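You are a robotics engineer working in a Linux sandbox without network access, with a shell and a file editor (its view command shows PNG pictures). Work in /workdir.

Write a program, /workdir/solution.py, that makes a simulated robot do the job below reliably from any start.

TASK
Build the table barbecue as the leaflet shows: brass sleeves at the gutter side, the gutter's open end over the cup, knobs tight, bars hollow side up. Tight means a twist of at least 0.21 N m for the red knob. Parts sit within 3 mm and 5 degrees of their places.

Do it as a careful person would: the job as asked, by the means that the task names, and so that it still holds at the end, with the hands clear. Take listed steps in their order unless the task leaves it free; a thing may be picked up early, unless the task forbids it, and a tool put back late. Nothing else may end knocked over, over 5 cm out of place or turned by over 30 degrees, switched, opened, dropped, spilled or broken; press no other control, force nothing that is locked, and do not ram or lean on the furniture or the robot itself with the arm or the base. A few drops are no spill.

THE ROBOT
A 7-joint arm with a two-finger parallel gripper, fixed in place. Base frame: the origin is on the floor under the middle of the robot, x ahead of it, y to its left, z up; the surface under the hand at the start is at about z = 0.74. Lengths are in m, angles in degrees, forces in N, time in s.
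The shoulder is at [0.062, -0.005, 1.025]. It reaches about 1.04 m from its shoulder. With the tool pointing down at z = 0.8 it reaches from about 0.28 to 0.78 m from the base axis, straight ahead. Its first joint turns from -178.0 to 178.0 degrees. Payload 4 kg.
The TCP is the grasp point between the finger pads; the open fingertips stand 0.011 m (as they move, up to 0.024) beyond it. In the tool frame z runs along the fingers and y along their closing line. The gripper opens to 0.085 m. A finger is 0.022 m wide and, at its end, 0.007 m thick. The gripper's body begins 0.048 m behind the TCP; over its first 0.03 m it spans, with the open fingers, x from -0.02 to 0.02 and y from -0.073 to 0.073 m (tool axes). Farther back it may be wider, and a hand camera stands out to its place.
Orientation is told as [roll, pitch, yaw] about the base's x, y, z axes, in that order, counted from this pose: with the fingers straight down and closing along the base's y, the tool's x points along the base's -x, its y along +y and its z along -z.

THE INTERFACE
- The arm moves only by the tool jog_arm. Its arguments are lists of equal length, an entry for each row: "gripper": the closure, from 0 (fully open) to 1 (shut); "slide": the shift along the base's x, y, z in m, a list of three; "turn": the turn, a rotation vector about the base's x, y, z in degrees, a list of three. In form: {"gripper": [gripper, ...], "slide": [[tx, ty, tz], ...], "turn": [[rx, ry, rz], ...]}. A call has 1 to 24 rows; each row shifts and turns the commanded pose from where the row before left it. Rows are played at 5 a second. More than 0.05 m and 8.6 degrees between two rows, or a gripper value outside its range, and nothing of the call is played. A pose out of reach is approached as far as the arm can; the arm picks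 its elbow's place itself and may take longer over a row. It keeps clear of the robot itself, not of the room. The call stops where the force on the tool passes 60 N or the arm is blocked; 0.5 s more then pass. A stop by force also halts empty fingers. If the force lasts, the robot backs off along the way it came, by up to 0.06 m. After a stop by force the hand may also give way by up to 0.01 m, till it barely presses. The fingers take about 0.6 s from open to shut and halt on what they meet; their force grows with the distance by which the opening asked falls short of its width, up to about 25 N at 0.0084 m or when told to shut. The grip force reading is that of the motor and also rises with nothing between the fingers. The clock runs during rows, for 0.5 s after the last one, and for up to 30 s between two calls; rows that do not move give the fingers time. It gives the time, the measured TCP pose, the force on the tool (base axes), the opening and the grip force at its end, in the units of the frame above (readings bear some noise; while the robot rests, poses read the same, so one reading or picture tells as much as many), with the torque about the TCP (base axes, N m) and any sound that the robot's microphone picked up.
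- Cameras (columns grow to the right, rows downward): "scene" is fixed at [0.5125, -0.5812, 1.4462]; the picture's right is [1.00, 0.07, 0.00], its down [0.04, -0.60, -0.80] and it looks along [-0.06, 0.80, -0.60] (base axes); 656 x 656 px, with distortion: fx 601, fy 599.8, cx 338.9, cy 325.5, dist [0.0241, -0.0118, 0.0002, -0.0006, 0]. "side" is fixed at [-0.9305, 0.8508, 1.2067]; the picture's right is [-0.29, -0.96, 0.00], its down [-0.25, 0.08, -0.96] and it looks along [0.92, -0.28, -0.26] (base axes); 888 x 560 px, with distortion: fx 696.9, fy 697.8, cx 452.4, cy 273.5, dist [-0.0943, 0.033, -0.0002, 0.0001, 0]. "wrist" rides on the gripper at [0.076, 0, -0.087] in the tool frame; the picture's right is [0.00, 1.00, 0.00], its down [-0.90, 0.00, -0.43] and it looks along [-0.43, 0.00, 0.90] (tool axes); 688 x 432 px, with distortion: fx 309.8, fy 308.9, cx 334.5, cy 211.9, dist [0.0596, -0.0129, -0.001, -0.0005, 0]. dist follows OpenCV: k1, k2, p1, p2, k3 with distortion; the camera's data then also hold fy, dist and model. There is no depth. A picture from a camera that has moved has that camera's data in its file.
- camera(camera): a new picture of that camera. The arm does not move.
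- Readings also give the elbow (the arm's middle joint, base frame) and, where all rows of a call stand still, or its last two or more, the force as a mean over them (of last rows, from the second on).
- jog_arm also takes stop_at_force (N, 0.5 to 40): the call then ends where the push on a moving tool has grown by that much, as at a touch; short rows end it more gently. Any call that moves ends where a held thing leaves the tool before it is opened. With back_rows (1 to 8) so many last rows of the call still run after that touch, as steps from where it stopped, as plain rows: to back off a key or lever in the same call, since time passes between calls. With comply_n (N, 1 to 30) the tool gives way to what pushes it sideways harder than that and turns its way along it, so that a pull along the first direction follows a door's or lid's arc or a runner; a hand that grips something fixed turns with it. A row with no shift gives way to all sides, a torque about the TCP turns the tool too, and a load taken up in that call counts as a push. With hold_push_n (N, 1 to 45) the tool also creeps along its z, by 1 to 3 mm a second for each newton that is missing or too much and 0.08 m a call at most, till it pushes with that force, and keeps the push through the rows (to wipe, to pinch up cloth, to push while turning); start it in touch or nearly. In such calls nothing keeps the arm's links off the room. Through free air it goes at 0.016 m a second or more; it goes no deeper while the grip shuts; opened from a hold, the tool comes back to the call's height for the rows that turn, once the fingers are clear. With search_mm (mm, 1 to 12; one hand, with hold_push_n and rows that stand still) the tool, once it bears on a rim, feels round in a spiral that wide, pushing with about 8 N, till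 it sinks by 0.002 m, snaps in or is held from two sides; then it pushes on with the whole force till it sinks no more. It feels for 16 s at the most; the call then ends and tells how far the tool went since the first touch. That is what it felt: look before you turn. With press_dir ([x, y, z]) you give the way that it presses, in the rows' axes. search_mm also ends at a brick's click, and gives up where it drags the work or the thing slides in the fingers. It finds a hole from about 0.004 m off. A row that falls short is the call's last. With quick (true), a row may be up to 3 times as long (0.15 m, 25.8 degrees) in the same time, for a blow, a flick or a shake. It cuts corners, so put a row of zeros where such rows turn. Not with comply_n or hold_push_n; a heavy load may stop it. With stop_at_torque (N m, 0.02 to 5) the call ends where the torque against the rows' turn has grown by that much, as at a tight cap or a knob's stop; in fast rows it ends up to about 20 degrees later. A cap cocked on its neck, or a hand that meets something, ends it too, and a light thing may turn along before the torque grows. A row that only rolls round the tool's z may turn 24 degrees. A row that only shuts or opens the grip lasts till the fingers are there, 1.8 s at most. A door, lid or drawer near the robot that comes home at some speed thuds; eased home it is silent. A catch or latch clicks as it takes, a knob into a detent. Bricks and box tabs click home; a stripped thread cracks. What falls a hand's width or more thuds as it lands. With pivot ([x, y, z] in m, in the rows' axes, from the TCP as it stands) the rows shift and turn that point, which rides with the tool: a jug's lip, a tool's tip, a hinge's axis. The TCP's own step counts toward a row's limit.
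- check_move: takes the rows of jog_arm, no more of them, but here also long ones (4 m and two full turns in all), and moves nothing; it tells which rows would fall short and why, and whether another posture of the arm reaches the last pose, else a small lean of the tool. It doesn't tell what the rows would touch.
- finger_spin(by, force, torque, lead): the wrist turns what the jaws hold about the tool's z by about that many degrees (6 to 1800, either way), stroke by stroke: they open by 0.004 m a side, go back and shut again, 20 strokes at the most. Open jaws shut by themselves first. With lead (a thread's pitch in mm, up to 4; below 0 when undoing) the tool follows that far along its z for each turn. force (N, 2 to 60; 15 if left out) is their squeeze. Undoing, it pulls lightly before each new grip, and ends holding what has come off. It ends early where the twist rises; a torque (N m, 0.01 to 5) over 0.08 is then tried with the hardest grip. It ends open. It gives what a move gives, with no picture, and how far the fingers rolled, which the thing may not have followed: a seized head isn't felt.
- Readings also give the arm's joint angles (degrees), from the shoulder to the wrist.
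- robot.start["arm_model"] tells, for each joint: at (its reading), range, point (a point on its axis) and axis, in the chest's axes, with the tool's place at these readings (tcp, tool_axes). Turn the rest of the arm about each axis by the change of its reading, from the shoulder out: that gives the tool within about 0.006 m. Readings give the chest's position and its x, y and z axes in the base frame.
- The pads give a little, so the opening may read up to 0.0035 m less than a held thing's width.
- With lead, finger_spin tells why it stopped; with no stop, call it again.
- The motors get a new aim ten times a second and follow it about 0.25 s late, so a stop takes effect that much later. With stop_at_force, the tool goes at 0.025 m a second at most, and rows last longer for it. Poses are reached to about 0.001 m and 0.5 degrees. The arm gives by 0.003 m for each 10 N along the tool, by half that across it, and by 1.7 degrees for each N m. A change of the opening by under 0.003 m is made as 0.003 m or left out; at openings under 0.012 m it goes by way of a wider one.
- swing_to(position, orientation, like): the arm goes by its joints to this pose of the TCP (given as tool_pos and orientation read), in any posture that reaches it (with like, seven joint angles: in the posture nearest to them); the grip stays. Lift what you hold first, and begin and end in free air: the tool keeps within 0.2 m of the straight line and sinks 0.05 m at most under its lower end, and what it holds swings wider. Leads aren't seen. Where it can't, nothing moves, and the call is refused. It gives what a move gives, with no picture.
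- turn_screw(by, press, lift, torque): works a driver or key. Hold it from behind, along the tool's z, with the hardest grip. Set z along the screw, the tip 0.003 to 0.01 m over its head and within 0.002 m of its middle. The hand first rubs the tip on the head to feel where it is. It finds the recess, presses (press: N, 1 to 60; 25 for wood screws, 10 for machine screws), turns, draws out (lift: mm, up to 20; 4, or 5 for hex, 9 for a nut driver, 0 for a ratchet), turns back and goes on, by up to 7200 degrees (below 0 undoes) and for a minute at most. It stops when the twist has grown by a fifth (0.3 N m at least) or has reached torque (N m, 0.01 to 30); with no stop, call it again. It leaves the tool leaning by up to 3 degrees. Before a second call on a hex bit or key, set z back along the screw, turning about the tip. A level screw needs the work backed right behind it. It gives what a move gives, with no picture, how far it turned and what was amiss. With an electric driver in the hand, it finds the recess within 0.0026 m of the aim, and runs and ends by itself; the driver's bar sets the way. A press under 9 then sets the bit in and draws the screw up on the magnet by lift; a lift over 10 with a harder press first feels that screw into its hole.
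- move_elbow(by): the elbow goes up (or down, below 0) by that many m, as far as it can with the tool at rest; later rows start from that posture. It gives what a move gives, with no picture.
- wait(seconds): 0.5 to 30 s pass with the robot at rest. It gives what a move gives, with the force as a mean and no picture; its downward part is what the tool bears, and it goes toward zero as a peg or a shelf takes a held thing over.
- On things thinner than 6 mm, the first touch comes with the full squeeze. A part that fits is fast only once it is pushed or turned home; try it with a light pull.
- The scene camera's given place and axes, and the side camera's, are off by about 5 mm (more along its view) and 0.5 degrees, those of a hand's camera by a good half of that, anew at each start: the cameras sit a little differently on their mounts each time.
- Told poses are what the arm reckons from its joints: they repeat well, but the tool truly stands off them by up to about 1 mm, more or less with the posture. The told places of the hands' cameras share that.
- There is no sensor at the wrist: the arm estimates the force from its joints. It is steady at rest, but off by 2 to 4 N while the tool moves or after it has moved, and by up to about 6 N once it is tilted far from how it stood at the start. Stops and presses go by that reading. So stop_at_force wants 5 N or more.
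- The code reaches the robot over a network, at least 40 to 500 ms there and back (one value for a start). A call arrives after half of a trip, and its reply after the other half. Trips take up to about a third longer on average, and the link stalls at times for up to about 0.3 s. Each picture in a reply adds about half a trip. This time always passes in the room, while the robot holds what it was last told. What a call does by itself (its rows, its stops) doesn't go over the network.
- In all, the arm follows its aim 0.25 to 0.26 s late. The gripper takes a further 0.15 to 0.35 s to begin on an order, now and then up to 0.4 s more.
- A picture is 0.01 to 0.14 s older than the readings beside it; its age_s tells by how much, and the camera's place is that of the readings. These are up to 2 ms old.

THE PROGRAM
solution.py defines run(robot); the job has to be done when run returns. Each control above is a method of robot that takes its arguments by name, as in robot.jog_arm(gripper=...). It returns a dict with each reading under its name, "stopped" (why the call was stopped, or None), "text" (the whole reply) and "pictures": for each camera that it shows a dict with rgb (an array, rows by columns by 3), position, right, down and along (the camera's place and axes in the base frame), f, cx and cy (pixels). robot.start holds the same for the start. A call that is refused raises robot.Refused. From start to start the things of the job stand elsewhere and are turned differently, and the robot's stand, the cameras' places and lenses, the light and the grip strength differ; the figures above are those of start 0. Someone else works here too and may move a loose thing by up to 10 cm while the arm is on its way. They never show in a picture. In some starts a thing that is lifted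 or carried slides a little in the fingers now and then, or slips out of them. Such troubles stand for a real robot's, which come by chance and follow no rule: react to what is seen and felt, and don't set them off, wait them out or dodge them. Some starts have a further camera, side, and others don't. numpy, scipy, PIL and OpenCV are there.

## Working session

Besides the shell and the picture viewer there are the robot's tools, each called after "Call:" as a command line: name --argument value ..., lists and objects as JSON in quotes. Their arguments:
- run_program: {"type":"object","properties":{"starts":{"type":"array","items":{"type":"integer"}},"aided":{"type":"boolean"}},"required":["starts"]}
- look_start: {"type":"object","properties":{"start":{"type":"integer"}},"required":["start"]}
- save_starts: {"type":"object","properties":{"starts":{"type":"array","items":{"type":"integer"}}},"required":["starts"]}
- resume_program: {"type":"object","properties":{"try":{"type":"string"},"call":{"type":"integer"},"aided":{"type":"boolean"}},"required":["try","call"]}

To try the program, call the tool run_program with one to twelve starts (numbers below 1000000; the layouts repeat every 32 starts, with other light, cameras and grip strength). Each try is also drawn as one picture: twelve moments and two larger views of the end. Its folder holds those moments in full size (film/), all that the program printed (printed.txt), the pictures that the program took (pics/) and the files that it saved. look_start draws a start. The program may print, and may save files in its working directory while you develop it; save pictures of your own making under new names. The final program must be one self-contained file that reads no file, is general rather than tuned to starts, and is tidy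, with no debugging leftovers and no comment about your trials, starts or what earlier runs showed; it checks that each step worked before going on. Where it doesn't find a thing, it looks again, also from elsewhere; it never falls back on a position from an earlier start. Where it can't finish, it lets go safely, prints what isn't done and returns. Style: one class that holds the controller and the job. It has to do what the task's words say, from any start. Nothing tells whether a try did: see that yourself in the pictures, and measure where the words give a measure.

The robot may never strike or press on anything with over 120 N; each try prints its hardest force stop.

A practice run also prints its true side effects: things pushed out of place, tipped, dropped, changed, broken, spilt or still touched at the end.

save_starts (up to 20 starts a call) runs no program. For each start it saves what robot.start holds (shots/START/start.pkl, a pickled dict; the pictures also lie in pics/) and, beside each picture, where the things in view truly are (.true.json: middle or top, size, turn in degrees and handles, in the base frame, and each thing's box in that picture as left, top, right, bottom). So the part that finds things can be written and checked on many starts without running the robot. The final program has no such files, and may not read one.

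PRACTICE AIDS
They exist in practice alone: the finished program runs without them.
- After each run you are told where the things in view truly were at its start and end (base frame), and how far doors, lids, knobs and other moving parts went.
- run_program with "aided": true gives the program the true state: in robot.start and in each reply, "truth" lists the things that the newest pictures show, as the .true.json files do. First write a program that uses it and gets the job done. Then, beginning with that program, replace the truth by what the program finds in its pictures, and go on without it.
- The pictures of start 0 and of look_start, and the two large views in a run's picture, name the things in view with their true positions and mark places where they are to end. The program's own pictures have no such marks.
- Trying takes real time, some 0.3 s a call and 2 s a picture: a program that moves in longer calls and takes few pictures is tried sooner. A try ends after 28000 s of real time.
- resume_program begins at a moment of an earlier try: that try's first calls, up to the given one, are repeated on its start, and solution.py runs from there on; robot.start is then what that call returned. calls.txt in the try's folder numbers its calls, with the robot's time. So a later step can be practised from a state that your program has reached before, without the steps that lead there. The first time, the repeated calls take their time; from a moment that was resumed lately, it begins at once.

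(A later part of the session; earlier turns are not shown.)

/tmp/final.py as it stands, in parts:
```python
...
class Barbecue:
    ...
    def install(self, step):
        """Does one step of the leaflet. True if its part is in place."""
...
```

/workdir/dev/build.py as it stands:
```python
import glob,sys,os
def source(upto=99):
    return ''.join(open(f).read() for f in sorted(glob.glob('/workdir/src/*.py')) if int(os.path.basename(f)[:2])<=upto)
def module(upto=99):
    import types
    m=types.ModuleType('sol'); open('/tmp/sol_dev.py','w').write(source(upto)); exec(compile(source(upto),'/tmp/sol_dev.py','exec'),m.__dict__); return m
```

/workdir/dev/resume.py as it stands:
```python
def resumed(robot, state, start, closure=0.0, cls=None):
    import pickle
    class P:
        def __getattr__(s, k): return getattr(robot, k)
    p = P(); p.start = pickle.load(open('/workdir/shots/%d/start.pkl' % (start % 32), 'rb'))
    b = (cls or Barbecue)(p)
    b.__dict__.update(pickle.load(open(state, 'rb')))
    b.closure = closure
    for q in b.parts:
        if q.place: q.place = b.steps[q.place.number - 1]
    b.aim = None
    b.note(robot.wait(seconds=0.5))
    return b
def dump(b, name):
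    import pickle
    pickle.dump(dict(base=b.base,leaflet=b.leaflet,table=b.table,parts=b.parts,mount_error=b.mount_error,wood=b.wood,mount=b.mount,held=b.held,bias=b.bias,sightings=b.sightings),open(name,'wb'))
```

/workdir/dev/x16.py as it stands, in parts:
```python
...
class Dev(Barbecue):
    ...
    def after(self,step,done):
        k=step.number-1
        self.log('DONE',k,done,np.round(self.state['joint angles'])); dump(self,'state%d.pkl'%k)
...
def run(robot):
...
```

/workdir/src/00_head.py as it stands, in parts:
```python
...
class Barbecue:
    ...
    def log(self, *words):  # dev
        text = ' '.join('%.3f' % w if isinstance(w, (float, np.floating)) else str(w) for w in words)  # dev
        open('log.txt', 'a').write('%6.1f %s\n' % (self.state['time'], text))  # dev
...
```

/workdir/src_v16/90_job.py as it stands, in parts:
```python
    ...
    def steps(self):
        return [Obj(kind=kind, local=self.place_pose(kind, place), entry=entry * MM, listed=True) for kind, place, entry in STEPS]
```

```bash
cd /workdir && cat src/40_arm.py dev/x9.py dev/x15.py
```

```text
    # ------------------------------------------------------------------ arm

    def hand_pose(self, position, yaw, lean=(0, 0, 0)):
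        """The tool pose with the fingers down, turned by yaw and then leant by a rotation vector."""
        turn = Rot.from_rotvec(lean) * Rot.from_euler('z', yaw)
        return self.pose(position, turn=turn.as_matrix() @ FINGERS_DOWN)

    def yaw_and_lean(self, T):
        axis = np.cross(-UP, T[:3, 2])
        size = np.linalg.norm(axis)
        lean = axis * math.atan2(size, -T[2, 2]) / max(size, 1e-9)
        return self.yaw_of(Rot.from_rotvec(-lean).as_matrix() @ T[:3, :3] @ FINGERS_DOWN), lean

    def bearing(self, position):
        return math.atan2(position[1] - self.shoulder[1], position[0] - self.shoulder[0])

    def wrist_turn(self, T):
        """About the last joint's angle (rad) at a tool pose; 0 has the camera away from the robot."""
        return wrap(self.yaw_and_lean(T)[0] - self.bearing(T[:3, 3]) + math.pi)

    def stretch(self, T):
        """The distance from the shoulder to the wrist at a tool pose."""
        return np.linalg.norm(T[:3, 3] - HAND_LENGTH * T[:3, 2] - self.shoulder)

    def wrist_bend(self, T):
        """How far (about rad) the hand at a tool pose is from lining up with the forearm, where the wrist flips."""
        wrist, stretch = T[:3, 3] - HAND_LENGTH * T[:3, 2] - self.shoulder, self.stretch(T)
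        side = np.cross(UP, wrist) / math.hypot(wrist[0], wrist[1])
        angle = math.acos((FOREARM ** 2 + stretch ** 2 - UPPER_ARM ** 2) / (2 * FOREARM * stretch))
        under = Rot.from_rotvec((angle + math.pi / 2) * side).apply(wrist / stretch)
        return math.hypot(max(T[:3, 2] @ under, 0.0), T[:3, 2] @ side)

    def note(self, reply):
        """Keeps a reply's readings; where the arm stopped or fell short, it is aimed where it is."""
        self.state = reply
        turn = Rot.from_euler('xyz', reply['orientation'], degrees=True).as_matrix() @ FINGERS_DOWN
        self.tool = self.pose(reply['tool_pos'] + self.bias, turn=turn)
        self.width = reply['gripper_width']
        if reply['stopped'] or self.aim is None or not self.near(self.tool, self.aim, 12 * MM, 4):
            self.aim = self.tool.copy()
        return reply

    def near(self, A, B, distance, degrees):
        return np.linalg.norm(A[:3, 3] - B[:3, 3]) < distance and self.angle_between(A, B) < degrees

    def within_reach(self, T):
        """A tool pose, moved level towards or away from the shoulder as far as it takes to reach it."""
        wrist = T[:3, 3] - HAND_LENGTH * T[:3, 2] - self.shoulder
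        out = math.hypot(wrist[0], wrist[1])
        allowed = math.sqrt(max(np.clip(np.linalg.norm(wrist), *STRETCH) ** 2 - wrist[2] ** 2, 0))
        return self.shifted(T, (allowed / out - 1) * wrist * (1, 1, 0))

    def path(self, start, goal, pace):
        """Poses from start to goal, pace (m) apart at most, round the shoulder and clear of the wrist's stop."""
        (yaw0, lean0), (yaw1, lean1) = self.yaw_and_lean(start), self.yaw_and_lean(goal)
        lean0, lean1 = Rot.from_euler('z', -yaw0).apply(lean0), Rot.from_euler('z', -yaw1).apply(lean1)
        p0, p1 = start[:3, 3], goal[:3, 3]
        sweep = wrap(self.bearing(p1) - self.bearing(p0))
        wrist = self.wrist_turn(start)
        if abs(wrist) > 2.4:
            joint = self.state['joint angles'][6] * DEG
            wrist = joint + wrap(wrist - joint) if self.angle_between(start, self.tool) < 10 else wrist
        turn = self.wrist_turn(goal) - wrist + sweep
        if self.angle_between(start, goal) < 12 and abs(sweep) < 0.2:
            turn = wrap(yaw1 - yaw0)
        r0, r1 = (np.linalg.norm((p - self.shoulder)[:2]) for p in (p0, p1))
        length = math.hypot(np.linalg.norm(p1 - p0), 0.3 * sweep * max(r0, r1) * (abs(sweep) > 0.5))
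        n = max(1, math.ceil(length / pace - 1e-6), math.ceil((abs(turn) + np.linalg.norm(lean1 - lean0)) / (8 * DEG)))
        poses = []
        for t in np.arange(1, n + 1) / n:
            p = p0 + t * (p1 - p0)
            if abs(sweep) > 0.5:
                a, r = self.bearing(p0) + t * sweep, r0 + t * (r1 - r0)
                p[:2] = self.shoulder[:2] + r * np.array([math.cos(a), math.sin(a)])
            yaw = yaw0 + t * turn
            poses.append(self.hand_pose(p, yaw, Rot.from_euler('z', yaw).apply(lean0 + t * (lean1 - lean0))))
        return poses

    def room(self, T):
        """The clearance of the hand, and of what it holds, at a tool pose."""
        things = self.things(but=self.held and self.held.part)
        least = self.clearance(self.hand_shape(self.width), T, things)
        if self.held:
            least = min(least, self.clearance(self.shapes[self.held.part.kind], T @ self.held.grip, things))
        return least

    def travel(self, goal):
        """Goes to a pose through free air. True if it got there, with what it held."""
        pace = 0.03 if self.held else 0.04
        for _ in range(2):
            if not self.near(self.tool, self.aim, 2 * MM, 1):
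                self.aim = self.tool.copy()
            way = self.route(goal, 0.6 * pace)
            stop = self.move(*way, pace=pace)
            if stop: self.log('NOTE travel', stop[:60], np.round(self.state['joint angles']))  # dev
            if self.held and not self.holding():
                # The arm stops about two rows after the part has left the fingers.
                reached = np.argmin([np.linalg.norm((T - self.tool)[:3, 3]) for T in way])
                self.held.lost_at = way[max(reached - 2, 0)]
                return False
            if not stop:
                return True
            self.rise(0.03)
            self.straighten()
        return False

    def straighten(self):
        """Brings a twisted arm into its plain posture, with the elbow up; it does so high over the table."""
        joints = self.state['joint angles']
        if joints[1] > 0 and abs(joints[2]) < 50 and abs(joints[4]) < 80 and joints[5] > 0:
            return
        self.rise(max(TABLE + 0.33 - self.tool[2, 3], 0.0))
        bearing, wrist = self.bearing(self.tool[:3, 3]), float(np.clip(joints[6], -120, 120))
        position = [*(self.shoulder[:2] + 0.4 * np.array([math.cos(bearing), math.sin(bearing)])), TABLE + 0.33]
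        yaw = wrap(bearing - math.pi + wrist * DEG) / DEG
        try:
            self.note(self.robot.swing_to(position=position, orientation=[0, 0, yaw],
                                          like=[bearing / DEG, 20, 0, 85, 0, 75, wrist]))
        except self.robot.Refused:
            self.log('NOTE swing refused')  # dev
            return
        self.aim = self.tool.copy()
        self.log('NOTE straightened', np.round(joints), np.round(self.state['joint angles']), self.state['stopped'])  # dev

    def detour(self, goal, pace):
        """Poses that bring the held part from the table to a goal over the base, or None.

        A small part goes round the tray, where it would be lost; a long one comes in from the end, lined up.
        """
        kind, back = self.held.part.kind, np.linalg.inv(self.base.pose)
        (x0, y0), (x1, y1) = ((back @ T)[:2, 3] for T in (self.aim, goal))
        if abs(x1) > 0.17 or abs(y1) > 0.1 or (abs(x0) < 0.17 and abs(y0) < 0.13):
            return None
        if kind in GATES:
            side, way, centred = math.copysign(1, x0), [self.aim], self.pose([-x1, -y1, 0]) @ back @ goal
            for x, y, turn in GATES[kind]:
                gate = self.base.pose @ self.pose([side * x * MM, y * MM, 0], side * turn * DEG) @ centred
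                way += self.path(way[-1], gate, pace)
            return way + self.path(way[-1], goal, pace)
        side, front = math.copysign(0.21, x1), -0.18
        corners = [(-side, front)] * bool(x0 / side < 0 and y0 > -0.13) + [(side, front)] * bool(x0 / side < 0.85)
        line = self.apply(self.base.pose, [(x, y, 0) for x, y in [(x0, y0), *corners, (side, y1), (x1, y1)]])[:, :2]
        marks = np.r_[0, np.cumsum(np.linalg.norm(np.diff(line, axis=0), axis=1))]
        way = [self.aim.copy()] + self.path(self.aim, goal, pace * np.linalg.norm((goal - self.aim)[:3, 3]) / marks[-1])
        for T, mark in zip(way, np.linspace(0, marks[-1], len(way))):
            T[:2, 3] = [np.interp(mark, marks, values) for values in line.T]
        return way

    def route(self, goal, pace):
        """Poses that lead up as far as it takes, low over all that stands in the way, and straight down to a goal.

        A held part stays as low as it can, so that a fall would do little harm.
        """
        way = self.held and self.detour(goal, pace) or [self.aim] + self.path(self.aim, goal, pace)
        if self.held:
            way[:-1] = [self.shifted(T, min(self.aim[2, 3] - T[2, 3], 0.0) * UP) for T in way[:-1]]
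        rises = []
        for T in way:
            rise = 0.0
            while rise < 0.2 and self.room(self.within_reach(self.shifted(T, rise * UP))) < 0.016:
                rise += 0.008
            rises.append(T[2, 3] + rise)
        steps, slope = np.arange(len(way)), 0.025 if self.held else 0.012
        heights = [np.max(rises - slope * np.maximum(np.abs(steps - k) - 2, 0)) for k in steps]
        heights = np.maximum([T[2, 3] for T in way], np.minimum(heights, max(rises)))
        way = [self.within_reach(self.shifted(T, (z - T[2, 3]) * UP)) for T, z in zip(way, heights)]
        return [way[0], *way, way[-1], goal]

    def rise(self, height, **options):
        return self.move(self.within_reach(self.shifted(self.aim, height * UP)), **options)

    def play(self, poses, **options):
        """Sends poses as rows; returns why the arm stopped, or None."""
        for k in range(0, len(poses), 24):
            chain = [self.aim] + poses[k:k + 24]
            steps = list(zip(chain, chain[1:]))
            self.aim = chain[-1]
            self.note(self.robot.jog_arm(
                gripper=[self.closure] * len(steps),
                slide=[(b[:3, 3] - a[:3, 3]).tolist() for a, b in steps],
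                turn=[Rot.from_matrix(b[:3, :3] @ a[:3, :3].T).as_rotvec(degrees=True).tolist() for a, b in steps],
                **options))
            if self.trace: self.log('      jog', len(steps), ((self.tool - chain[-1])[:3, 3] / MM).round(1), 'moved', ((chain[-1] - chain[0])[:3, 3] / MM).round(1), '%.2f' % self.angle_between(self.tool, chain[-1]), self.state['stopped'])  # dev
            if self.state['stopped'] or self.aim is not chain[-1]:
                return self.state['stopped'] or 'fell short'
        return None

    def move(self, *goals, pace=0.04, **options):
        poses = []
        for goal in goals:
            poses += self.path(poses[-1] if poses else self.aim, goal, pace)
        return self.play(poses, **options)

    @staticmethod
    def shifted(T, shift):
        T = T.copy()
        T[:3, 3] += shift
        return T

    def set_opening(self, width):
        self.closure = float(np.clip(1 - width / FULL_OPENING, 0, 1))
        self.play([self.aim])

    def settle(self, goal, tolerance, **options):
        """Brings the measured pose onto a goal nearby. False if something stopped it."""
        if self.move(self.shifted(goal, (self.aim - self.tool)[:3, 3]), pace=0.01, **options):
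            return False
        for _ in range(3):
            if self.near(self.tool, goal, tolerance, 0.2):
                break
            error = Rot.from_matrix(goal[:3, :3] @ self.tool[:3, :3].T).as_rotvec()
            turn = Rot.from_rotvec(0.7 * error).as_matrix() @ self.aim[:3, :3]
            self.move(self.pose(self.aim[:3, 3] + 0.7 * (goal - self.tool)[:3, 3], turn=turn))
        return True

    def look(self, camera='wrist'):
        picture = self.robot.camera(camera=camera)['pictures'][camera]
        if camera != 'wrist':
            return self.view_of(picture)
        self.match_readings(picture['position'])
        return self.view_of(picture, self.width)

    def match_readings(self, camera):
        """Splits the way from the tool's reading to the camera's told place into the mount and a fixed bias."""
        self.sightings.append(np.c_[self.tool[:3, :3], np.eye(3), np.array(camera) - self.state['tool_pos']])
        rows = np.vstack(self.sightings + [0.3 * np.eye(3, 7, 3)])
        self.mount[:3, 3], self.bias = np.linalg.lstsq(rows[:, :6], rows[:, 6], rcond=None)[0].reshape(2, 3)
        self.tool[:3, 3] = self.state['tool_pos'] + self.bias

    def viewpoint(self, target, height, turn=0.0):
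        """A tool pose, height (m) over the table, that has a point in the clear middle of the wrist picture."""
        bearing, out = self.bearing(target), np.linalg.norm((target - self.shoulder)[:2])
        away = np.array([math.cos(bearing), math.sin(bearing), 0])
        lean = np.clip((out - 0.38) / 0.3, 0, 1.3) * 25 * DEG * (1 if abs(turn) < 1 else 0.4)
        T = self.hand_pose([0, 0, TABLE + height], bearing - math.pi + turn, lean * np.cross(away, UP))
        eye = T @ self.mount
        ray = eye[:3, :3] @ [0, -0.12, 1]
        seen = eye[:3, 3] + ray * (target[2] - eye[2, 3]) / ray[2]
        return self.within_reach(self.shifted(T, (target - seen) * (1, 1, 0)))

    def look_at(self, target, height, turn=0.0):
        goal = self.viewpoint(np.asarray(target), height, turn)
        self.travel(goal) if self.leaflet else self.move(goal)
        return self.look()

    def views_of(self, target):
        """Wrist pictures of a point from three sides."""
        self.closure = 0.0
        turns = [60, 0, -60][::1 if self.wrist_turn(self.aim) > 0 else -1]
        return [self.look_at(target, 0.22, turn * DEG) for turn in turns]

import warnings; warnings.simplefilter("ignore")

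class Dev(Barbecue):
    NAMES={'firebrick':'brick','fat cup':'cup','fat gutter':'gutter','notched rail':'rail','short brass sleeve':'brass sleeve','long black sleeve':'black sleeve','grill bar':'bar'}
    def truths(self):
        d={}
        for cam in ('scene','wrist'):
            for t in self.robot.camera(camera=cam).get('truth') or []:
                d[t['name'],tuple(t['centre'])]=t
        return list(d.values())
    def tell(self,kind):
        if 'truth' not in self.robot.start: return
        B=np.linalg.inv(self.base.pose)
        self.log('NOTE truth',[(self.apply(B,t['centre'])/MM).round().astype(int).tolist()+[t['tilt']] for t in self.truths() if self.NAMES.get(t['name'],'knob')==kind and not any(p.kind==kind and np.linalg.norm(p.pose[:2,3]-t['centre'][:2])<0.003 and not t['tilt']>6 for p in self.parts)])
    def after(self,step,done):
        k=step.number-1
        self.log('DONE',k,done,np.round(self.state['joint angles'])); dump(self,'state%d.pkl'%k)
    def grade(self):
        if 'truth' not in self.robot.start or self.base is None: return
        import json
        T=self.truths(); json.dump(dict(truth=T,base=self.base.pose.tolist()),open('end.json','w'))

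def run(robot):
    b=Dev(robot)
    try: b.run()
    except Exception:
        import traceback; b.log('NOTE CRASH',traceback.format_exc()); print(traceback.format_exc()[-600:])
    b.grade()
import warnings; warnings.simplefilter("ignore")
class Dev(Barbecue):
    NAMES={'firebrick':'brick','fat cup':'cup','fat gutter':'gutter','notched rail':'rail','short brass sleeve':'brass sleeve','long black sleeve':'black sleeve','grill bar':'bar'}
    def truths(self):
        d={}
        for cam in ('scene','wrist'):
            for t in self.robot.camera(camera=cam).get('truth') or []:
                d[t['name'],tuple(t['centre'])]=t
        return list(d.values())
    def tell(self,kind):
        if 'truth' not in self.robot.start: return
        B=np.linalg.inv(self.base.pose)
        self.log('NOTE truth',[(self.apply(B,t['centre'])/MM).round().astype(int).tolist()+[t['tilt']] for t in self.truths() if self.NAMES.get(t['name'],'knob')==kind and not any(p.kind==kind and np.linalg.norm(p.pose[:2,3]-t['centre'][:2])<0.003 and not t['tilt']>6 for p in self.parts)])
    def after(self,step,done):
        k=step.number-1
        self.log('DONE',k,done,np.round(self.state['joint angles'])); dump(self,'state%d.pkl'%k)
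    def grade(self):
        if 'truth' not in self.robot.start or self.base is None: return
        import json
        T=self.truths(); json.dump(dict(truth=T,base=self.base.pose.tolist()),open('end.json','w'))

class Arm:
    """opens the fingers once on the way, over the base"""
    def __init__(s,robot): s.r=robot; s.b=None; s.armed=None
    def __getattr__(s,k): return getattr(s.r,k)
    def jog_arm(s,**a):
        b=s.b
        if s.armed is not None and b.held:
            p=np.array(b.state['tool_pos'])+np.cumsum(a['slide'],0); g=(b.tool@b.held.grip-b.tool)[:3,3]
            L=b.apply(np.linalg.inv(b.base.pose),p+g)
            d=np.linalg.norm(L[:,:2]-s.goal,axis=1); k=np.nonzero(d<s.armed)[0]
            if len(k):
                k=max(int(k[0])-1,0); s.armed=None; n=min(k+4,24)
                z=[[0,0,0]]*4
                r=s.r.jog_arm(gripper=[b.closure]*k+[b.closure-0.22]*(n-k),slide=(a['slide']+z)[:n],turn=(a['turn']+z)[:n])
                r=dict(r); r['stopped']='the held thing left the tool (test)'; b.closure-=0.22
                return r
        return s.r.jog_arm(**a)
class Drop(Dev):
    n=0
    def bring(self,plan):
        st=plan.step
        if st.listed and st.number in self.todo:
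            self.todo.discard(st.number); self.robot.goal=st.local[:2,3]
            self.robot.armed=self.rng.uniform(0.01,{'brick':.16,'gutter':.06,'rail':.17,'bar':.2}[st.kind]); self.log('NOTE drop within',self.robot.armed)
        r=super().bring(plan); self.robot.armed=None
        return r
    def find_askew(self,kind,last,place,views):
        import pickle
        self.n+=1; dump(self,'ask%d_state.pkl'%self.n); self.log('NOTE ask',self.n,self.show(last))
        T=[t for t in self.truths() if self.NAMES.get(t['name'])==kind] if 'truth' in self.robot.start else []
        V=[dict(rgb=v.raw,**v.meta) for v in views]
        pickle.dump(dict(kind=kind,last=last,place=place,views=V,widths=[v.width for v in views],truth=T),open('ask%d.pkl'%self.n,'wb'))
        return super().find_askew(kind,last,place,views)
    def view_of(self,picture,width=None):
        v=super().view_of(picture,width); v.raw=np.array(picture['rgb']); v.meta={k:x for k,x in picture.items() if k!='rgb'}; return v
    def build(self):
        if not self.survey(): return
        self.rng=rng=np.random.default_rng(int(abs(self.base.pose[0,3])*1e6))
        self.todo=self.choose_drops(rng)
        for step in self.steps:
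            if step.kind=='knob': continue
            if any(p.place is step for p in self.parts): continue
            done=self.install(step); self.after(step,done)
            if not done and step.kind in('rail','brass sleeve','black sleeve','bar'): return
    def choose_drops(self,rng): return set(rng.choice([1,2,4],1))|set(rng.choice([9,10],1))|set(rng.choice([15,16,17,18,19,20],3,replace=False))

def run(robot):
    a=Arm(robot); b=Drop(a); a.b=b
    try: b.run()
    except Exception:
        import traceback; b.log('NOTE CRASH',traceback.format_exc()); print(traceback.format_exc()[-600:])
    b.grade()
```

```bash
cd /workdir && cat src/50_survey.py
```

```text
    # ------------------------------------------------------------------ survey

    def guess_base(self, views, xs, ys):
        """The best fit of the base within xs and ys (m, robot's frame), or None."""
        fits = [self.fit(self.shapes['base'], guess.pose @ self.pose(yaw=flip), views,
                         [0.02, 0.02, 0.003, 0.004, 0.004, 0.05], reaches=(10, 7, 5, 4, 3, 2))
                for guess in self.candidates('base', views, self.pose(TABLE * UP), xs, ys, 3) for flip in (0, math.pi)]
        best = max(fits, key=lambda fit: fit.share * min(fit.seen, 400), default=None)
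        self.log('guess', [round(f.share, 2) for f in fits])  # dev
        return self.grounded(best.pose) if best and best.share > 0.26 else None

    def measure_base(self, rough):
        """Looks at the base from five sides, which also tells how the wrist camera sits. True if it was there."""
        turns = [130, 60, 0, -60, -130][::1 if self.wrist_turn(self.aim) > 0 else -1]
        views = [self.look_at(rough[:3, 3] + 0.03 * UP, 0.2, turn * DEG) for turn in turns]
        x, y = rough[:2, 3]
        guesses = self.candidates('base', views, self.pose(TABLE * UP), (x - 0.12, x + 0.12), (y - 0.12, y + 0.12), 1)
        results, known = [], self.mount_error
        for T in [guess.pose @ self.pose(yaw=flip) for guess in guesses for flip in (0, math.pi)]:
            self.mount_error = np.eye(4)
            fit = self.fit(self.shapes['base'], T, views, [0.01, 0.01, 0, 0, 0, 0.03],
                           [Obj(kind=part.kind, pose=T @ part.place.local) for part in self.parts if part.place],
                           (10, 8, 6, 5, 4, 3, 2, 2, 1.5), mount=True)
            front = fit.hits[fit.local[:, 1] < -0.1]
            results.append((front.mean(), fit, self.mount_error))
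            self.log('base', fit.share, front.mean(), self.show(fit.pose, np.eye(4)), self.show(self.mount_error, np.eye(4)))  # dev
        _, fit, self.mount_error = max(results, key=lambda result: result[0], default=(0, None, known))
        if fit is None or fit.share < 0.5:
            self.mount_error = known
            return None
        self.note_base(fit.pose)
        return views

    def note_base(self, T):
        """Takes a new pose of the base; the parts in place go along."""
        self.base = Obj(kind='base', pose=self.grounded(T))
        for part in self.parts:
            if part.place:
                part.pose = self.base.pose @ part.place.local

    def follow_base(self, views):
        """Checks in pictures of it that the base has not shifted, and follows it if it has."""
        fit = self.fit(self.shapes['base'], self.base.pose, views, [0.004, 0.004, 0, 0, 0, 0.01], self.parts,
                       (10, 8, 6, 4, 3, 2))
        self.log('NOTE follow', fit.share, self.show(fit.pose))  # dev
        if fit.share < 0.35:
            self.find_base(self.look('scene'))
        elif not self.near(fit.pose, self.base.pose, 1.5 * MM, 0.3):
            self.note_base(fit.pose)

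    def find_base(self, scene):
        """Finds the base, by the scene camera or else by a sweep of the wrist camera. Returns the views of it."""
        area = (-0.2, 1.0), (-0.9, 0.9)
        rough = self.guess_base([scene], *area)
        views = rough is not None and self.measure_base(rough)
        if not views:
            sweep = [self.look_at([*(self.shoulder[:2] + 0.55 * np.array([math.cos(a), math.sin(a)])), TABLE], 0.3)
                     for a in np.arange(-60, 91, 30) * DEG]
            rough = self.guess_base(sweep, *area)
            views = rough is not None and self.measure_base(rough)
        return views

    def table_views(self, turn=0.0):
        """Wrist pictures that cover the table."""
        spots = [(-0.46, -0.08), (-0.28, -0.15), (0, -0.22), (0.28, -0.15), (0.47, -0.08), (0.32, 0.08)]
        spots = self.apply((self.table or self.base).pose, np.c_[spots, np.zeros(len(spots))])
        if np.linalg.norm(spots[0] - self.aim[:3, 3]) > np.linalg.norm(spots[-1] - self.aim[:3, 3]):
            spots = spots[::-1]
        return [self.look_at(spot, 0.26, turn) for spot in spots]

    def survey(self):
        """Finds the base, the leaflet, the table and the parts. False without the base."""
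        self.set_opening(FULL_OPENING)
        self.straighten()
        views = self.find_base(self.view_of(self.robot.start['pictures']['scene']))
        if not views:
            return False
        views += self.table_views()
        self.measure_table(views)
        self.find_leaflet(self.look('scene'), views)
        if not self.rescan(views, self.table.bounds):
            self.look_again(turns=(-70, 0))
        for part in self.parts:  # dev
            self.log(part.kind, self.show(part.pose))  # dev
        return True

    def rests_on_table(self, part):
        rest = self.resting(part.kind, self.tilt_of(part.kind, part.pose))
        return abs(part.pose[2, 3] - TABLE - rest[2, 3]) < 0.002 and part.pose[2, :3] @ rest[2, :3] > math.cos(3 * DEG)

    def rescan(self, views, bounds):
        """Checks the parts within bounds (table's frame), and looks for lost ones. True if none is missing."""
        def stays(part):
            at = self.apply(np.linalg.inv(self.table.pose), part.pose[:3, 3])[:2]
            if not self.rests_on_table(part) or (at < bounds[0]).any() or (at > bounds[1]).any():
                return True
            fit = self.fit_resting(part.kind, part.pose, self.steepest(views, part.pose, 3), self.things(but=part))
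            part.pose = fit.pose
            return fit.share > CLEAR_FIT and fit.seen > 40

        self.parts = [part for part in self.parts if stays(part)]
        self.find_parts(views, *(bounds + [[-0.01], [0.01]]).T)
        self.log('rescan', {kind: self.missing(kind) for kind in list(KINDS)[1:] if self.missing(kind)})  # dev
        return not any(self.missing(kind) for kind in list(KINDS)[1:])

    def look_again(self, turns=(0, -70)):
        """Goes over the whole table, from one side after another while a part is missing."""
        self.closure = 0.0
        views = []
        for turn in turns:
            views += self.table_views(turn * DEG)
            if self.rescan(views, self.table.bounds):
                return

    def heights(self, points, things):
        """The height of what lies under points, leaving the posts out."""
        heights = np.full(len(points), TABLE)
        for thing in things:
            for solid in self.shapes[thing.kind].solids:
                if thing is not self.base or solid.rod is None:
                    planes = solid.planes @ np.linalg.inv(thing.pose)
                    slopes = np.where(np.abs(planes[:, 2]) < 1e-6, 1e-6, planes[:, 2])
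                    z = -(points[:, :2] @ planes[:, :2].T + planes[:, 3]) / slopes
                    top, bottom = z[:, slopes > 0].min(1), z[:, slopes < 0].max(1)
                    heights = np.where(top > bottom, np.maximum(heights, top), heights)
        return heights

    def dropped(self, kind, T, roll, things):
        """The pose in which a part would come to rest if let down from T, rolled about its length by roll (degrees)."""
        level, rolled = self.pose(T[:3, 3], self.yaw_of(T)), self.resting(kind, roll)
        points = self.apply(rolled, self.shapes[kind].skin[::3]) * ((0.6, 0.6, 1) if KINDS[kind].round else 1)
        lifts = self.heights(self.apply(level, points), things) - points[:, 2]
        slopes = np.zeros(1) if KINDS[kind].round else np.linspace(-0.5, 0.5, 101)
        middles = (lifts - slopes[:, None] * points[:, 0]).max(1)
        best = np.argmin(middles + 1e-4 * np.abs(slopes))
        level[2, 3] = middles[best]
        return level @ self.nudge([0, 0, 0, 0, -math.atan(slopes[best]), 0]) @ rolled

    def evidence(self, kind, T, view, others):
        """The edge samples that a view should show of a thing at pose T, and how much each speaks for it."""
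        shape = self.shapes[kind]
        edges = self.match_edges(self.visible_edges(view, shape, T, others), 1.5)
        return self.apply(T, edges.local), (edges.weight * (np.abs(edges.offset) < 1) - 0.35) * shape.step / 0.003

    def fit_askew(self, kind, groups, views):
        """The pose that best explains the views, fitted from groups of starting poses; or None.

        A pose gains by the part's edges that show, and loses by those of known things that show but should be hidden.
        """
        things, small = self.things(), KINDS[kind].round
        known = [[np.concatenate(values) for values in
                  zip(*[self.evidence(thing.kind, thing.pose, view, [other for other in things if other is not thing])
                        for thing in things])] for view in views]

        def gain(fit):
            return sum(self.evidence(kind, fit.pose, view, things)[1].sum()
                       - scores[self.covered(view, points, [Obj(kind=kind, pose=fit.pose)])].sum()
                       for view, (points, scores) in zip(views, known))

        free, found = [0.006, 0.006, 0.004, 0.1, 0.05, 0.05 * (not small)], [(0.0, None)]
        for starts in groups:
            for rough in sorted((self.fit(self.shapes[kind], T, views, free, things, (9, 5)) for T in starts),
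                                key=gain)[-4:]:
                fit = self.fit_part(kind, rough.pose, views, free, things, (5, 3, 2, 1.5), 0.05)
                merit = gain(fit) + (0 if small else 5 * self.ends_match(kind, fit.pose, views, things) - LONG_PROOF)
                self.log('   askew', merit, fit.share, fit.seen, self.show(fit.pose))  # dev
                if (fit.share > 0.5 and fit.seen > 80
                        and not any(self.overlap(kind, fit.pose, part) for part in self.parts if part.kind == kind)):
                    found.append((merit, fit.pose))
            if max(merit for merit, _ in found) > 2 * LONG_PROOF:
                break
        return max(found, key=lambda entry: entry[0])[1]

    def find_askew(self, kind, last, place, views):
        """The pose of a part that has come to rest near where it last was, or at its place; else None."""
        things, steps = self.things(), np.arange(-4, 5) * 0.01
        if KINDS[kind].round:
            spots = [last @ self.pose([x, y, 0]) for x in steps[1:-1] for y in steps[1:-1]]
        else:
            spots = [last @ self.pose([x, y, 0], yaw * DEG) for x in steps[2::4] for y in steps for yaw in (-7, 0, 7)]
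        for z in (0, 0.02, 0.04, 0.06):
            frame = self.pose([*last[:2, 3], TABLE + z])
            spots += [guess.pose for guess in self.candidates(kind, views, frame, (-0.16, 0.16), (-0.16, 0.16), 4)]
        groups = [[self.dropped(kind, T, roll, things) for T in spots] for roll in ROLLS.get(kind, (0,))]
        groups[0] += [self.shifted(place, z * UP) for z in (0, 0.005, 0.01) if self.near(last, place, 0.08, 180)]
        return self.fit_askew(kind, groups, views)

    def search(self, part, last, step):
        """Finds a part again that was last known at a pose. Returns it if it lies askew or on the base."""
        self.parts = [other for other in self.parts if other is not part]
        kind, spot = part.kind, np.array([*last[:2, 3], self.heights(last[None, :3, 3], self.things())[0]])
        views = self.views_of(spot)
        if np.linalg.norm(spot - self.base.pose[:3, 3]) < 0.2:
            self.follow_base(views)
        T, askew = self.find_askew(kind, last, self.base.pose @ step.local, views), False
        if T is not None:
            waist = self.apply(T, WAISTS[kind] * MM * UP)
            askew = waist[2] > TABLE + (WAISTS[kind] + 4) * MM
            if askew: self.log('NOTE found askew', self.show(T))  # dev
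            if not askew:
                T = self.fit_resting(kind, self.grounded(self.pose(waist, self.yaw_of(T))), views, self.things()).pose
            part.pose = self.gutter_way(T, views, self.things()) if kind == 'gutter' and T[2, 2] > 0.5 else T
            self.parts.append(part)
        middle = self.apply(np.linalg.inv(self.table.pose), spot)[:2]
        if not self.rescan(views, np.clip([middle - 0.13, middle + 0.13], *self.table.bounds)):
            self.look_again()
        return part if askew else None
```

```bash
cd /workdir && ls dev runs | head -150 && cat dev/mk.py && grep -l "load" dev/x*.py
```

```text
dev:
a1.py
arm0.py
bars.py
bp.py
build.py
c1.py
c2.py
c3.py
c4.py
cond.py
e1.py
ed.py
ev.py
final.py
g1.py
g2.py
g3.py
geo.py
grade.py
h1.py
h2.py
k1.py
k2.py
k3.py
k4.py
k5.py
k6.py
k7.py
k8.py
k9.py
leaf.py
mk.py
mont.py
p1.py
p2.py
p3.py
p4.py
p5.py
pfit.py
pk.py
q1.py
q2.py
q3.py
q4.py
q5.py
q6.py
q7.py
q8.py
reach.py
resume.py
t1.py
t2.py
t3.py
t4.py
t5.py
t6.py
tab.py
vis.py
x1.py
x10.py
x11.py
x12.py
x13.py
x14.py
x15.py
x16.py
x17.py
x18.py
x2.py
x3.py
x4.py
x5.py
x6.py
x7.py
x8.py
x9.py

runs:
003_start5
004_start0
005_start0
006_start0
007_start0
008_start0
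009_start13
009_start2
009_start27
009_start9
010_start1
011_start1
012_start1
013_start1
014_start1
015_start1
016_start27
016_start4
016_start6
016_start8
017_start12
017_start17
017_start29
017_start3
017_start31
017_start38
017_start7
017_start9
018_start17
018_start22
018_start7
019_start34
019_start35
019_start41
019_start44
019_start61
019_start62
019_start63
019_start70
020_start0
020_start1
020_start2
020_start3
020_start4
020_start6
021_start70
022_start10
022_start11
022_start14
022_start15
022_start16
022_start18
022_start19
022_start5
023_start11
023_start16
023_start20
023_start21
023_start23
023_start24
023_start25
023_start26
024_start11
025_start26
026_start26
027_start26
028_start26
029_start26
030_start26
031_start100
031_start101
import sys; sys.path.insert(0,'/workdir/dev')
import build
open('/workdir/solution.py','w').write(build.source(98)+'\n'+open('/workdir/dev/resume.py').read()+open(sys.argv[1]).read())
dev/x16.py
```

```bash
cd /workdir && python dev/ev.py 042_start109 | tail -30; ls runs/042_start109 | head -40; cat dev/p4.py; cat dev/ev.py
```

```text
== 042_start109
 406 STEP rail [0 -80 72 | 0 0 0] pitch (25, 0, 0, 0) roll 0 cost 0 from [495 -103 -0 | -0 -0 80]
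    FAILED 5 .. [413 -102 20 | 0 -0 23]
    NOTE truth [[447, -102, 8, 0]]
 822 STEP knob [135 80 98 | 0 0 135] pitch (25, 0, 0, 0) roll 0 cost 1 from [258 18 -0 | 0 0 0]
    FAILED 15 .. [208 78 116 | 0 0 99]
    NOTE truth []
    rescan {'knob': 1}
    rescan {'knob': 1}
    rescan {'knob': 1}
1223 STEP knob [-135 -80 88 | 0 0 -172] pitch (10, 0, 0, 0) roll 0 cost 0 from [50 -255 -0 | 0 0 0]
    NO PLAN knob
    NO PLAN knob
    NO PLAN knob
    NO PLAN knob
    DONE 13 False [  6.  40. -22.  70.  22.  42. -15.]
calls.txt
end.json
film
film.png
log.txt
pics
printed.txt
solution.py
state0.pkl
state1.pkl
state10.pkl
state11.pkl
state12.pkl
state13.pkl
state2.pkl
state3.pkl
state4.pkl
state5.pkl
state6.pkl
state7.pkl
state8.pkl
state9.pkl
from vis import *
import pickle, time, sys
def load(f):
    b=bare(); b.shoulder=np.array([0.062,-0.005,1.025]); b.held=None; b.failed_grips=[]
    b.__dict__.update(pickle.load(open(f,'rb')))
    b.steps=[S.Obj(number=n,kind=k,local=b.place_pose(k,p),entry=e*MM,listed=True,slack=False) for n,(k,p,e) in enumerate(S.STEPS,1)]
    b.state={'time':0}; b.log=lambda *a:None
    return b
if __name__=='__main__':
    b=load('/workdir/runs/023_start11/state7.pkl')
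    for p in b.parts:
        if p.kind=='black sleeve' and not p.place: print(b.show(p.pose), b.tilt_of(p.kind,p.pose), np.linalg.norm((p.pose[:3,3]-b.shoulder)[:2]))
    for i in range(4):
        t=time.time(); q=b.choose(b.steps[7]); print('%.1fs'%(time.time()-t), q and (q.cost, q.grip is None, getattr(q,'pitch',0), getattr(q,'tilt',None), q.grip is not None and (q.width,q.step.listed)))
        if not q: break
        if q.grip is None: q.part.pose=q.end
        elif q.step.listed: break
        else: q.part.pose=b.base.pose@q.goal
        print(b.show(q.part.pose))
import sys,re
for d in sys.argv[1:]:
    print('==',d); last=None; n=0
    for l in open('/workdir/runs/%s/log.txt'%d):
        l=l.rstrip()
        if re.search(r'STEP|NOTE|FAILED|NO PLAN|DONE|rescan \{\'',l) and not re.search('NOTE follow|straightened|NOTE travel stopped.*held thing',l):
            if 'STEP' in l: last=l; n=0; continue
            if 'DONE' in l and 'True' in l and n==0: continue
            if last: print(re.sub(r'(\d)\.\d+',r'\1',last)[:130]); last=None
            n+=1
            if 'NOTE askew' in l: l=re.sub(r"', '.*'\]","]",l)
            if 'FAILED' in l: l=re.sub('stopped in.*held at','..',l); l=re.sub(r'the held thing.*held at','..',l)
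            print('   ',re.sub(r'(\d)\.\d+(?=[ \]])',r'\1',l[7:])[:110])
```

```bash
cd /workdir && cat dev/resume.py dev/x16.py; grep -n "" runs/042_start109/calls.txt | awk 'NR%40==0' | head -40; grep -n "FAILED" -B6 -A25 runs/042_start109/log.txt | tail -45 | cut -c1-200
```

```text
def resumed(robot, state, start, closure=0.0, cls=None):
    import pickle
    class P:
        def __getattr__(s, k): return getattr(robot, k)
    p = P(); p.start = pickle.load(open('/workdir/shots/%d/start.pkl' % (start % 32), 'rb'))
    b = (cls or Barbecue)(p)
    b.__dict__.update(pickle.load(open(state, 'rb')))
    b.closure = closure
    for q in b.parts:
        if q.place: q.place = b.steps[q.place.number - 1]
    b.aim = None
    b.note(robot.wait(seconds=0.5))
    return b
def dump(b, name):
    import pickle
    pickle.dump(dict(base=b.base,leaflet=b.leaflet,table=b.table,parts=b.parts,mount_error=b.mount_error,wood=b.wood,mount=b.mount,held=b.held,bias=b.bias,sightings=b.sightings),open(name,'wb'))
import warnings; warnings.simplefilter("ignore")

class Dev(Barbecue):
    NAMES={'firebrick':'brick','fat cup':'cup','fat gutter':'gutter','notched rail':'rail','short brass sleeve':'brass sleeve','long black sleeve':'black sleeve','grill bar':'bar'}
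    def truths(self):
        d={}
        for cam in ('scene','wrist'):
            for t in self.robot.camera(camera=cam).get('truth') or []:
                d[t['name'],tuple(t['centre'])]=t
        return list(d.values())
    def tell(self,kind):
        if 'truth' not in self.robot.start: return
        B=np.linalg.inv(self.base.pose)
        self.log('NOTE truth',[(self.apply(B,t['centre'])/MM).round().astype(int).tolist()+[t['tilt']] for t in self.truths() if self.NAMES.get(t['name'],'knob')==kind and not any(p.kind==kind and np.linalg.norm(p.pose[:2,3]-t['centre'][:2])<0.003 and not t['tilt']>6 for p in self.parts)])
    def after(self,step,done):
        k=step.number-1
        self.log('DONE',k,done,np.round(self.state['joint angles'])); dump(self,'state%d.pkl'%k)
    def grade(self):
        if 'truth' not in self.robot.start or self.base is None: return
        import json
        T=self.truths(); json.dump(dict(truth=T,base=self.base.pose.tolist()),open('end.json','w'))


def run(robot):
    import pickle
    b=resumed(robot,'/workdir/runs/032_start13/ask3_state.pkl',13,cls=Dev)
    try:
        a=pickle.load(open('/workdir/runs/032_start13/ask3.pkl','rb'))
        b.tell('rail')
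        b.search(Obj(kind='rail',pose=a['last'],place=None),a['last'],b.steps[8])
        n=[0]; lf=b.let_fall
        def let_fall():
            n[0]+=1
            if n[0]>4: raise RuntimeError('enough')
            lf()
        b.let_fall=let_fall
        b.after(b.steps[8],b.install(b.steps[8]))
    except Exception:
        import traceback; b.log('NOTE CRASH',traceback.format_exc()); print(traceback.format_exc()[-600:])
40:40 89.5 s jog_arm
80:80 142.4 s camera
120:120 197.4 s jog_arm
160:160 249.5 s jog_arm
200:200 300.4 s camera
240:240 357.4 s jog_arm
280:280 418.0 s jog_arm
320:320 492.9 s jog_arm
360:360 558.8 s jog_arm
400:400 641.9 s jog_arm
440:440 725.7 s jog_arm
480:480 790.3 s jog_arm
520:520 842.4 s jog_arm
560:560 925.5 s jog_arm
600:600 994.6 s jog_arm
640:640 1079.2 s jog_arm
680:680 1166.4 s camera
720:720 1217.5 s jog_arm
760:760 1273.4 s jog_arm
800:800 1374.5 s jog_arm
840:840 1464.8 s jog_arm
880:880 1515.1 s camera
252- 477.3   base 0.520 482 [-0.2 -0.4 0.5 | 0.01 -0.01 -0.02]
253- 478.8   held 0.861 191 [0.0 -0.5 0.3 | 0.14 -0.06 -0.12] px 1.352 44.795
254- 478.8   base 0.585 497 [-0.4 -1.3 1.8 | 0.01 -0.00 -0.03]
255- 482.3   over [0.2 -0.4 30.1 | 0.08 0.00 -0.02] [0.1, 0.2, 0.2]
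256- 485.3   set -0.206 [0.1 0.7 -0.2 | 0.19 -0.10 0.10] [3.1, 2.7, 4.9] None
257- 489.6   base 0.612 978 [-0.1 0.4 -0.1 | -0.01 -0.00 0.02]
258- 489.6   placed 0.826 364 [-0.1 -1.0 0.3 | 0.47 0.11 0.03] 54.053
259- 489.6 DONE 9 True [ 71.  48.  50.  68. -21.  74. -72.]
260- 496.2 NOTE straightened [ 71.  48.  50.  68. -21.  74. -72.] [ 38.  12.  -3.  88.   0.  80. -73.] None
261- 496.2 STEP knob [-135.0 80.0 98.0 | 0.00 0.00 156.06] pitch (20, 0, 0, 0) roll 0 cost 0.947 from [-72.1 -241.8 0.0 | 0.00 0.00 0.00]
262- 501.6   recheck 0.755 74 [0.9 0.2 -0.0 | -0.00 0.00 0.00] 0.000
263- 503.7   recheck 0.668 84 [-0.3 0.1 0.0 | 0.00 0.00 0.00] 0.000
--
311- 829.8   recheck 0.653 72 [0.2 0.4 -0.0 | -0.00 0.00 -0.00] 0.000
312- 835.3   down 0.411 [0.2 -0.6 -0.3 | 0.12 -0.30 0.17] [-0.8, -0.1, 0.8]
313- 836.5   shut 27.500 31.900 [0.2, 0.8, 0.0]
314- 836.5   recheck 0.509 77 [0.1 -0.4 -0.0 | 0.00 0.00 -0.00] 0.000
315- 837.6   lifted None 27.500 [1.2, -0.4, 1.2] [0.12, 0.12, 0.22]
316- 840.0 NOTE travel stopped in row 8: the held thing left the tool; the commande [ 14.  60. -15.  44.  -1.  56.  35.]
317: 840.0 FAILED 15.700 stopped in row 8: the held thing left the tool; the commanded pose is now the measured one held at [208.4 78.6 116.8 | 0.09 0.30 99.56]
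318- 843.9 NOTE truth []
319- 854.8    askew -56.286 0.029 259 [235.8 41.4 -3.9 | -0.24 -0.38 82.56]
320- 854.8    askew -57.636 0.026 265 [227.7 42.9 -4.5 | 1.42 0.94 82.58]
321- 854.8    askew -56.422 0.077 303 [193.9 49.7 -12.9 | -6.55 -0.87 82.58]
322- 854.8    askew -59.320 0.081 298 [190.5 66.4 -11.1 | 1.14 -1.27 82.59]
323- 854.8 rescan {'knob': 1}
324- 879.2     fallen bar ['0.78 0.00', '0.78 0.00', '0.67 0.00', '0.27 0.00']
325- 879.2     fallen bar ['0.80 0.00', '0.80 0.00', '0.45 0.00', '0.34 0.00']
326- 879.2     fallen bar ['0.75 0.00', '0.75 0.00', '0.46 0.00', '0.41 0.00']
327- 879.2     fallen bar ['0.70 0.00', '0.70 0.00', '0.42 0.00', '0.28 0.00']
328- 879.2     fallen bar ['0.79 0.00', '0.79 0.00', '0.44 0.00', '0.36 0.00']
329- 879.2 rescan {'knob': 1}
330- 907.2     fallen bar ['0.74 0.00', '0.74 0.00', '0.61 0.00', '0.21 0.00']
331- 907.2     fallen knob ['0.46 0.00', '0.46 0.00', '0.43 0.00', '0.43 0.23', '0.35 0.21']
332- 907.2     knob 0.131 0.462 330 [168.8 57.7 -0.0 | -0.00 0.00 -0.00]
333- 907.2 rescan {'knob': 1}
334- 907.2 STEP knob [135.0 80.0 98.0 | 0.00 0.00 135.42] pitch (25, 0, 0, 0) roll 0 cost 1.065 from [127.0 -260.2 0.0 | 0.00 0.00 -0.00]
335- 919.4   recheck 0.851 74 [1.3 -0.2 -0.0 | -0.00 0.00 0.00] 0.000
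336- 921.0   recheck 0.722 72 [-0.9 0.2 0.0 | -0.00 0.00 -0.00] 0.000
337- 924.3   down -1.059 [-0.3 -0.5 1.0 | -0.05 0.00 -0.10] [1.7, 0.9, 2.6]
338- 925.5   shut 27.500 31.500 [1.8, 1.1, 2.8]
339- 925.5   recheck 0.486 77 [-0.1 -0.4 -0.0 | 0.00 0.00 -0.00] 0.000
340- 926.6   lifted None 27.500 [1.2, 0.0, 1.8] [0.26, 0.2, 0.04]
341- 934.8   held 0.676 78 [0.2 -0.4 -0.6 | 0.00 -0.04 -0.00] px 1.416 
342- 934.8   base 0.794 416 [0.1 -0.1 -0.9 | -0.00 -0.00 -0.00]
```

```bash
cd /workdir && grep "DONE 1[0-3]" runs/042_start109/log.txt; t=$(grep "DONE 12" runs/042_start109/log.txt | awk '{print $1}'); grep -n " $t s" runs/042_start109/calls.txt; ls shots | tr '\n' ' '
```

```text
 822.0 DONE 10 True [ 34.  66. -31.  21.  -2.  88.  76.]
1223.6 DONE 11 True [ 16.  69. -48.  14.  22.  90.  62.]
1515.0 DONE 12 True [ 29.  52. -58.  62.  42.  85.  65.]
1596.3 DONE 13 False [  6.  40. -22.  70.  22.  42. -15.]
879:879 1515.0 s jog_arm
0 1 10 11 12 13 14 15 16 17 18 19 2 20 21 22 23 24 25 26 27 28 29 3 30 31 4 5 6 7 8 9 
```

Call:
save_starts --starts '[109]'

```text
shots/109: start.pkl, pics/000_scene.true.json, pics/000_wrist.true.json, pics/000_side.true.json
```

```bash
cd /workdir && sed -i "s#p.start = pickle.load(open('/workdir/shots/%d/start.pkl' % (start % 32), 'rb'))#import os; p.start = pickle.load(open('/workdir/shots/%d/start.pkl' % (start if os.path.exists('/workdir/shots/%d' % start) else start % 32), 'rb'))#" dev/resume.py && python - <<'E'
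s=open('/workdir/dev/x16.py').read()
head=s[:s.index('def run(robot):')]
open('/workdir/dev/x19.py','w').write(head+'''def run(robot):
    b=resumed(robot,'/workdir/runs/042_start109/state12.pkl',109,cls=Dev)
    try:
        b.after(b.steps[13],b.install(b.steps[13]))
    except Exception:
        import traceback; b.log('NOTE CRASH',traceback.format_exc()); print(traceback.format_exc()[-600:])
''')
E
python dev/mk.py dev/x19.py
```

```text
(no output)
```

Call:
resume_program --try "042_start109" --call 879 --aided true

```text
start 109: the program ran to its end; ended at 2733 s after 673 calls; force stops 0; side effects: none; picture: runs/044_start109/film.png
truly, at the start (base frame, m): firebrick middle [0.612, 0.131, 0.751], turned 44.0 degrees; firebrick middle [0.667, 0.057, 0.751], turned 50.0 degrees; fat cup middle [0.878, 0.391, 0.757], turned 39.0 degrees; fat gutter middle [0.405, 0.329, 0.75], turned -48.0 degrees; notched rail middle [0.776, 0.076, 0.748], turned 44.0 degrees; short brass sleeve middle [0.274, 0.363, 0.751], turned 138.0 degrees; short brass sleeve middle [0.379, 0.259, 0.751], turned 91.0 degrees; notched rail middle [0.842, 0.0, 0.748], turned 35.0 degrees; long black sleeve middle [0.534, 0.142, 0.756], turned -82.0 degrees; long black sleeve middle [0.483, 0.093, 0.756], turned -165.0 degrees; grill bar middle [0.299, 0.462, 0.751], turned -44.0 degrees; grill bar middle [0.305, 0.536, 0.751], turned -49.0 degrees; grill bar middle [0.238, 0.548, 0.751], turned -47.0 degrees; grill bar middle [0.193, 0.568, 0.751], turned -46.0 degrees; grill bar middle [0.159, 0.648, 0.751], turned -39.0 degrees; grill bar middle [0.112, 0.753, 0.751], turned -49.0 degrees
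truly, at the end (base frame, m): firebrick middle [0.628, 0.517, 0.775], turned -18.0 degrees; firebrick middle [0.603, 0.44, 0.775], turned -18.0 degrees; fat cup middle [0.702, 0.324, 0.766], turned 115.0 degrees; fat gutter middle [0.578, 0.37, 0.8], turned -18.0 degrees; notched rail middle [0.776, 0.076, 0.748], turned 44.0 degrees; short brass sleeve middle [0.462, 0.444, 0.801], turned -133.0 degrees; short brass sleeve middle [0.717, 0.361, 0.801], turned 158.0 degrees; notched rail middle [0.842, 0.0, 0.748], turned 35.0 degrees; long black sleeve middle [0.789, 0.247, 0.756], turned -86.0 degrees; long black sleeve middle [0.483, 0.093, 0.756], turned -165.0 degrees; grill bar middle [0.299, 0.462, 0.751], turned -44.0 degrees; grill bar middle [0.305, 0.536, 0.751], turned -49.0 degrees; grill bar middle [0.238, 0.548, 0.751], turned -47.0 degrees; grill bar middle [0.193, 0.568, 0.751], turned -46.0 degrees; grill bar middle [0.159, 0.648, 0.751], turned -39.0 degrees; grill bar middle [0.112, 0.753, 0.751], turned -49.0 degrees
```

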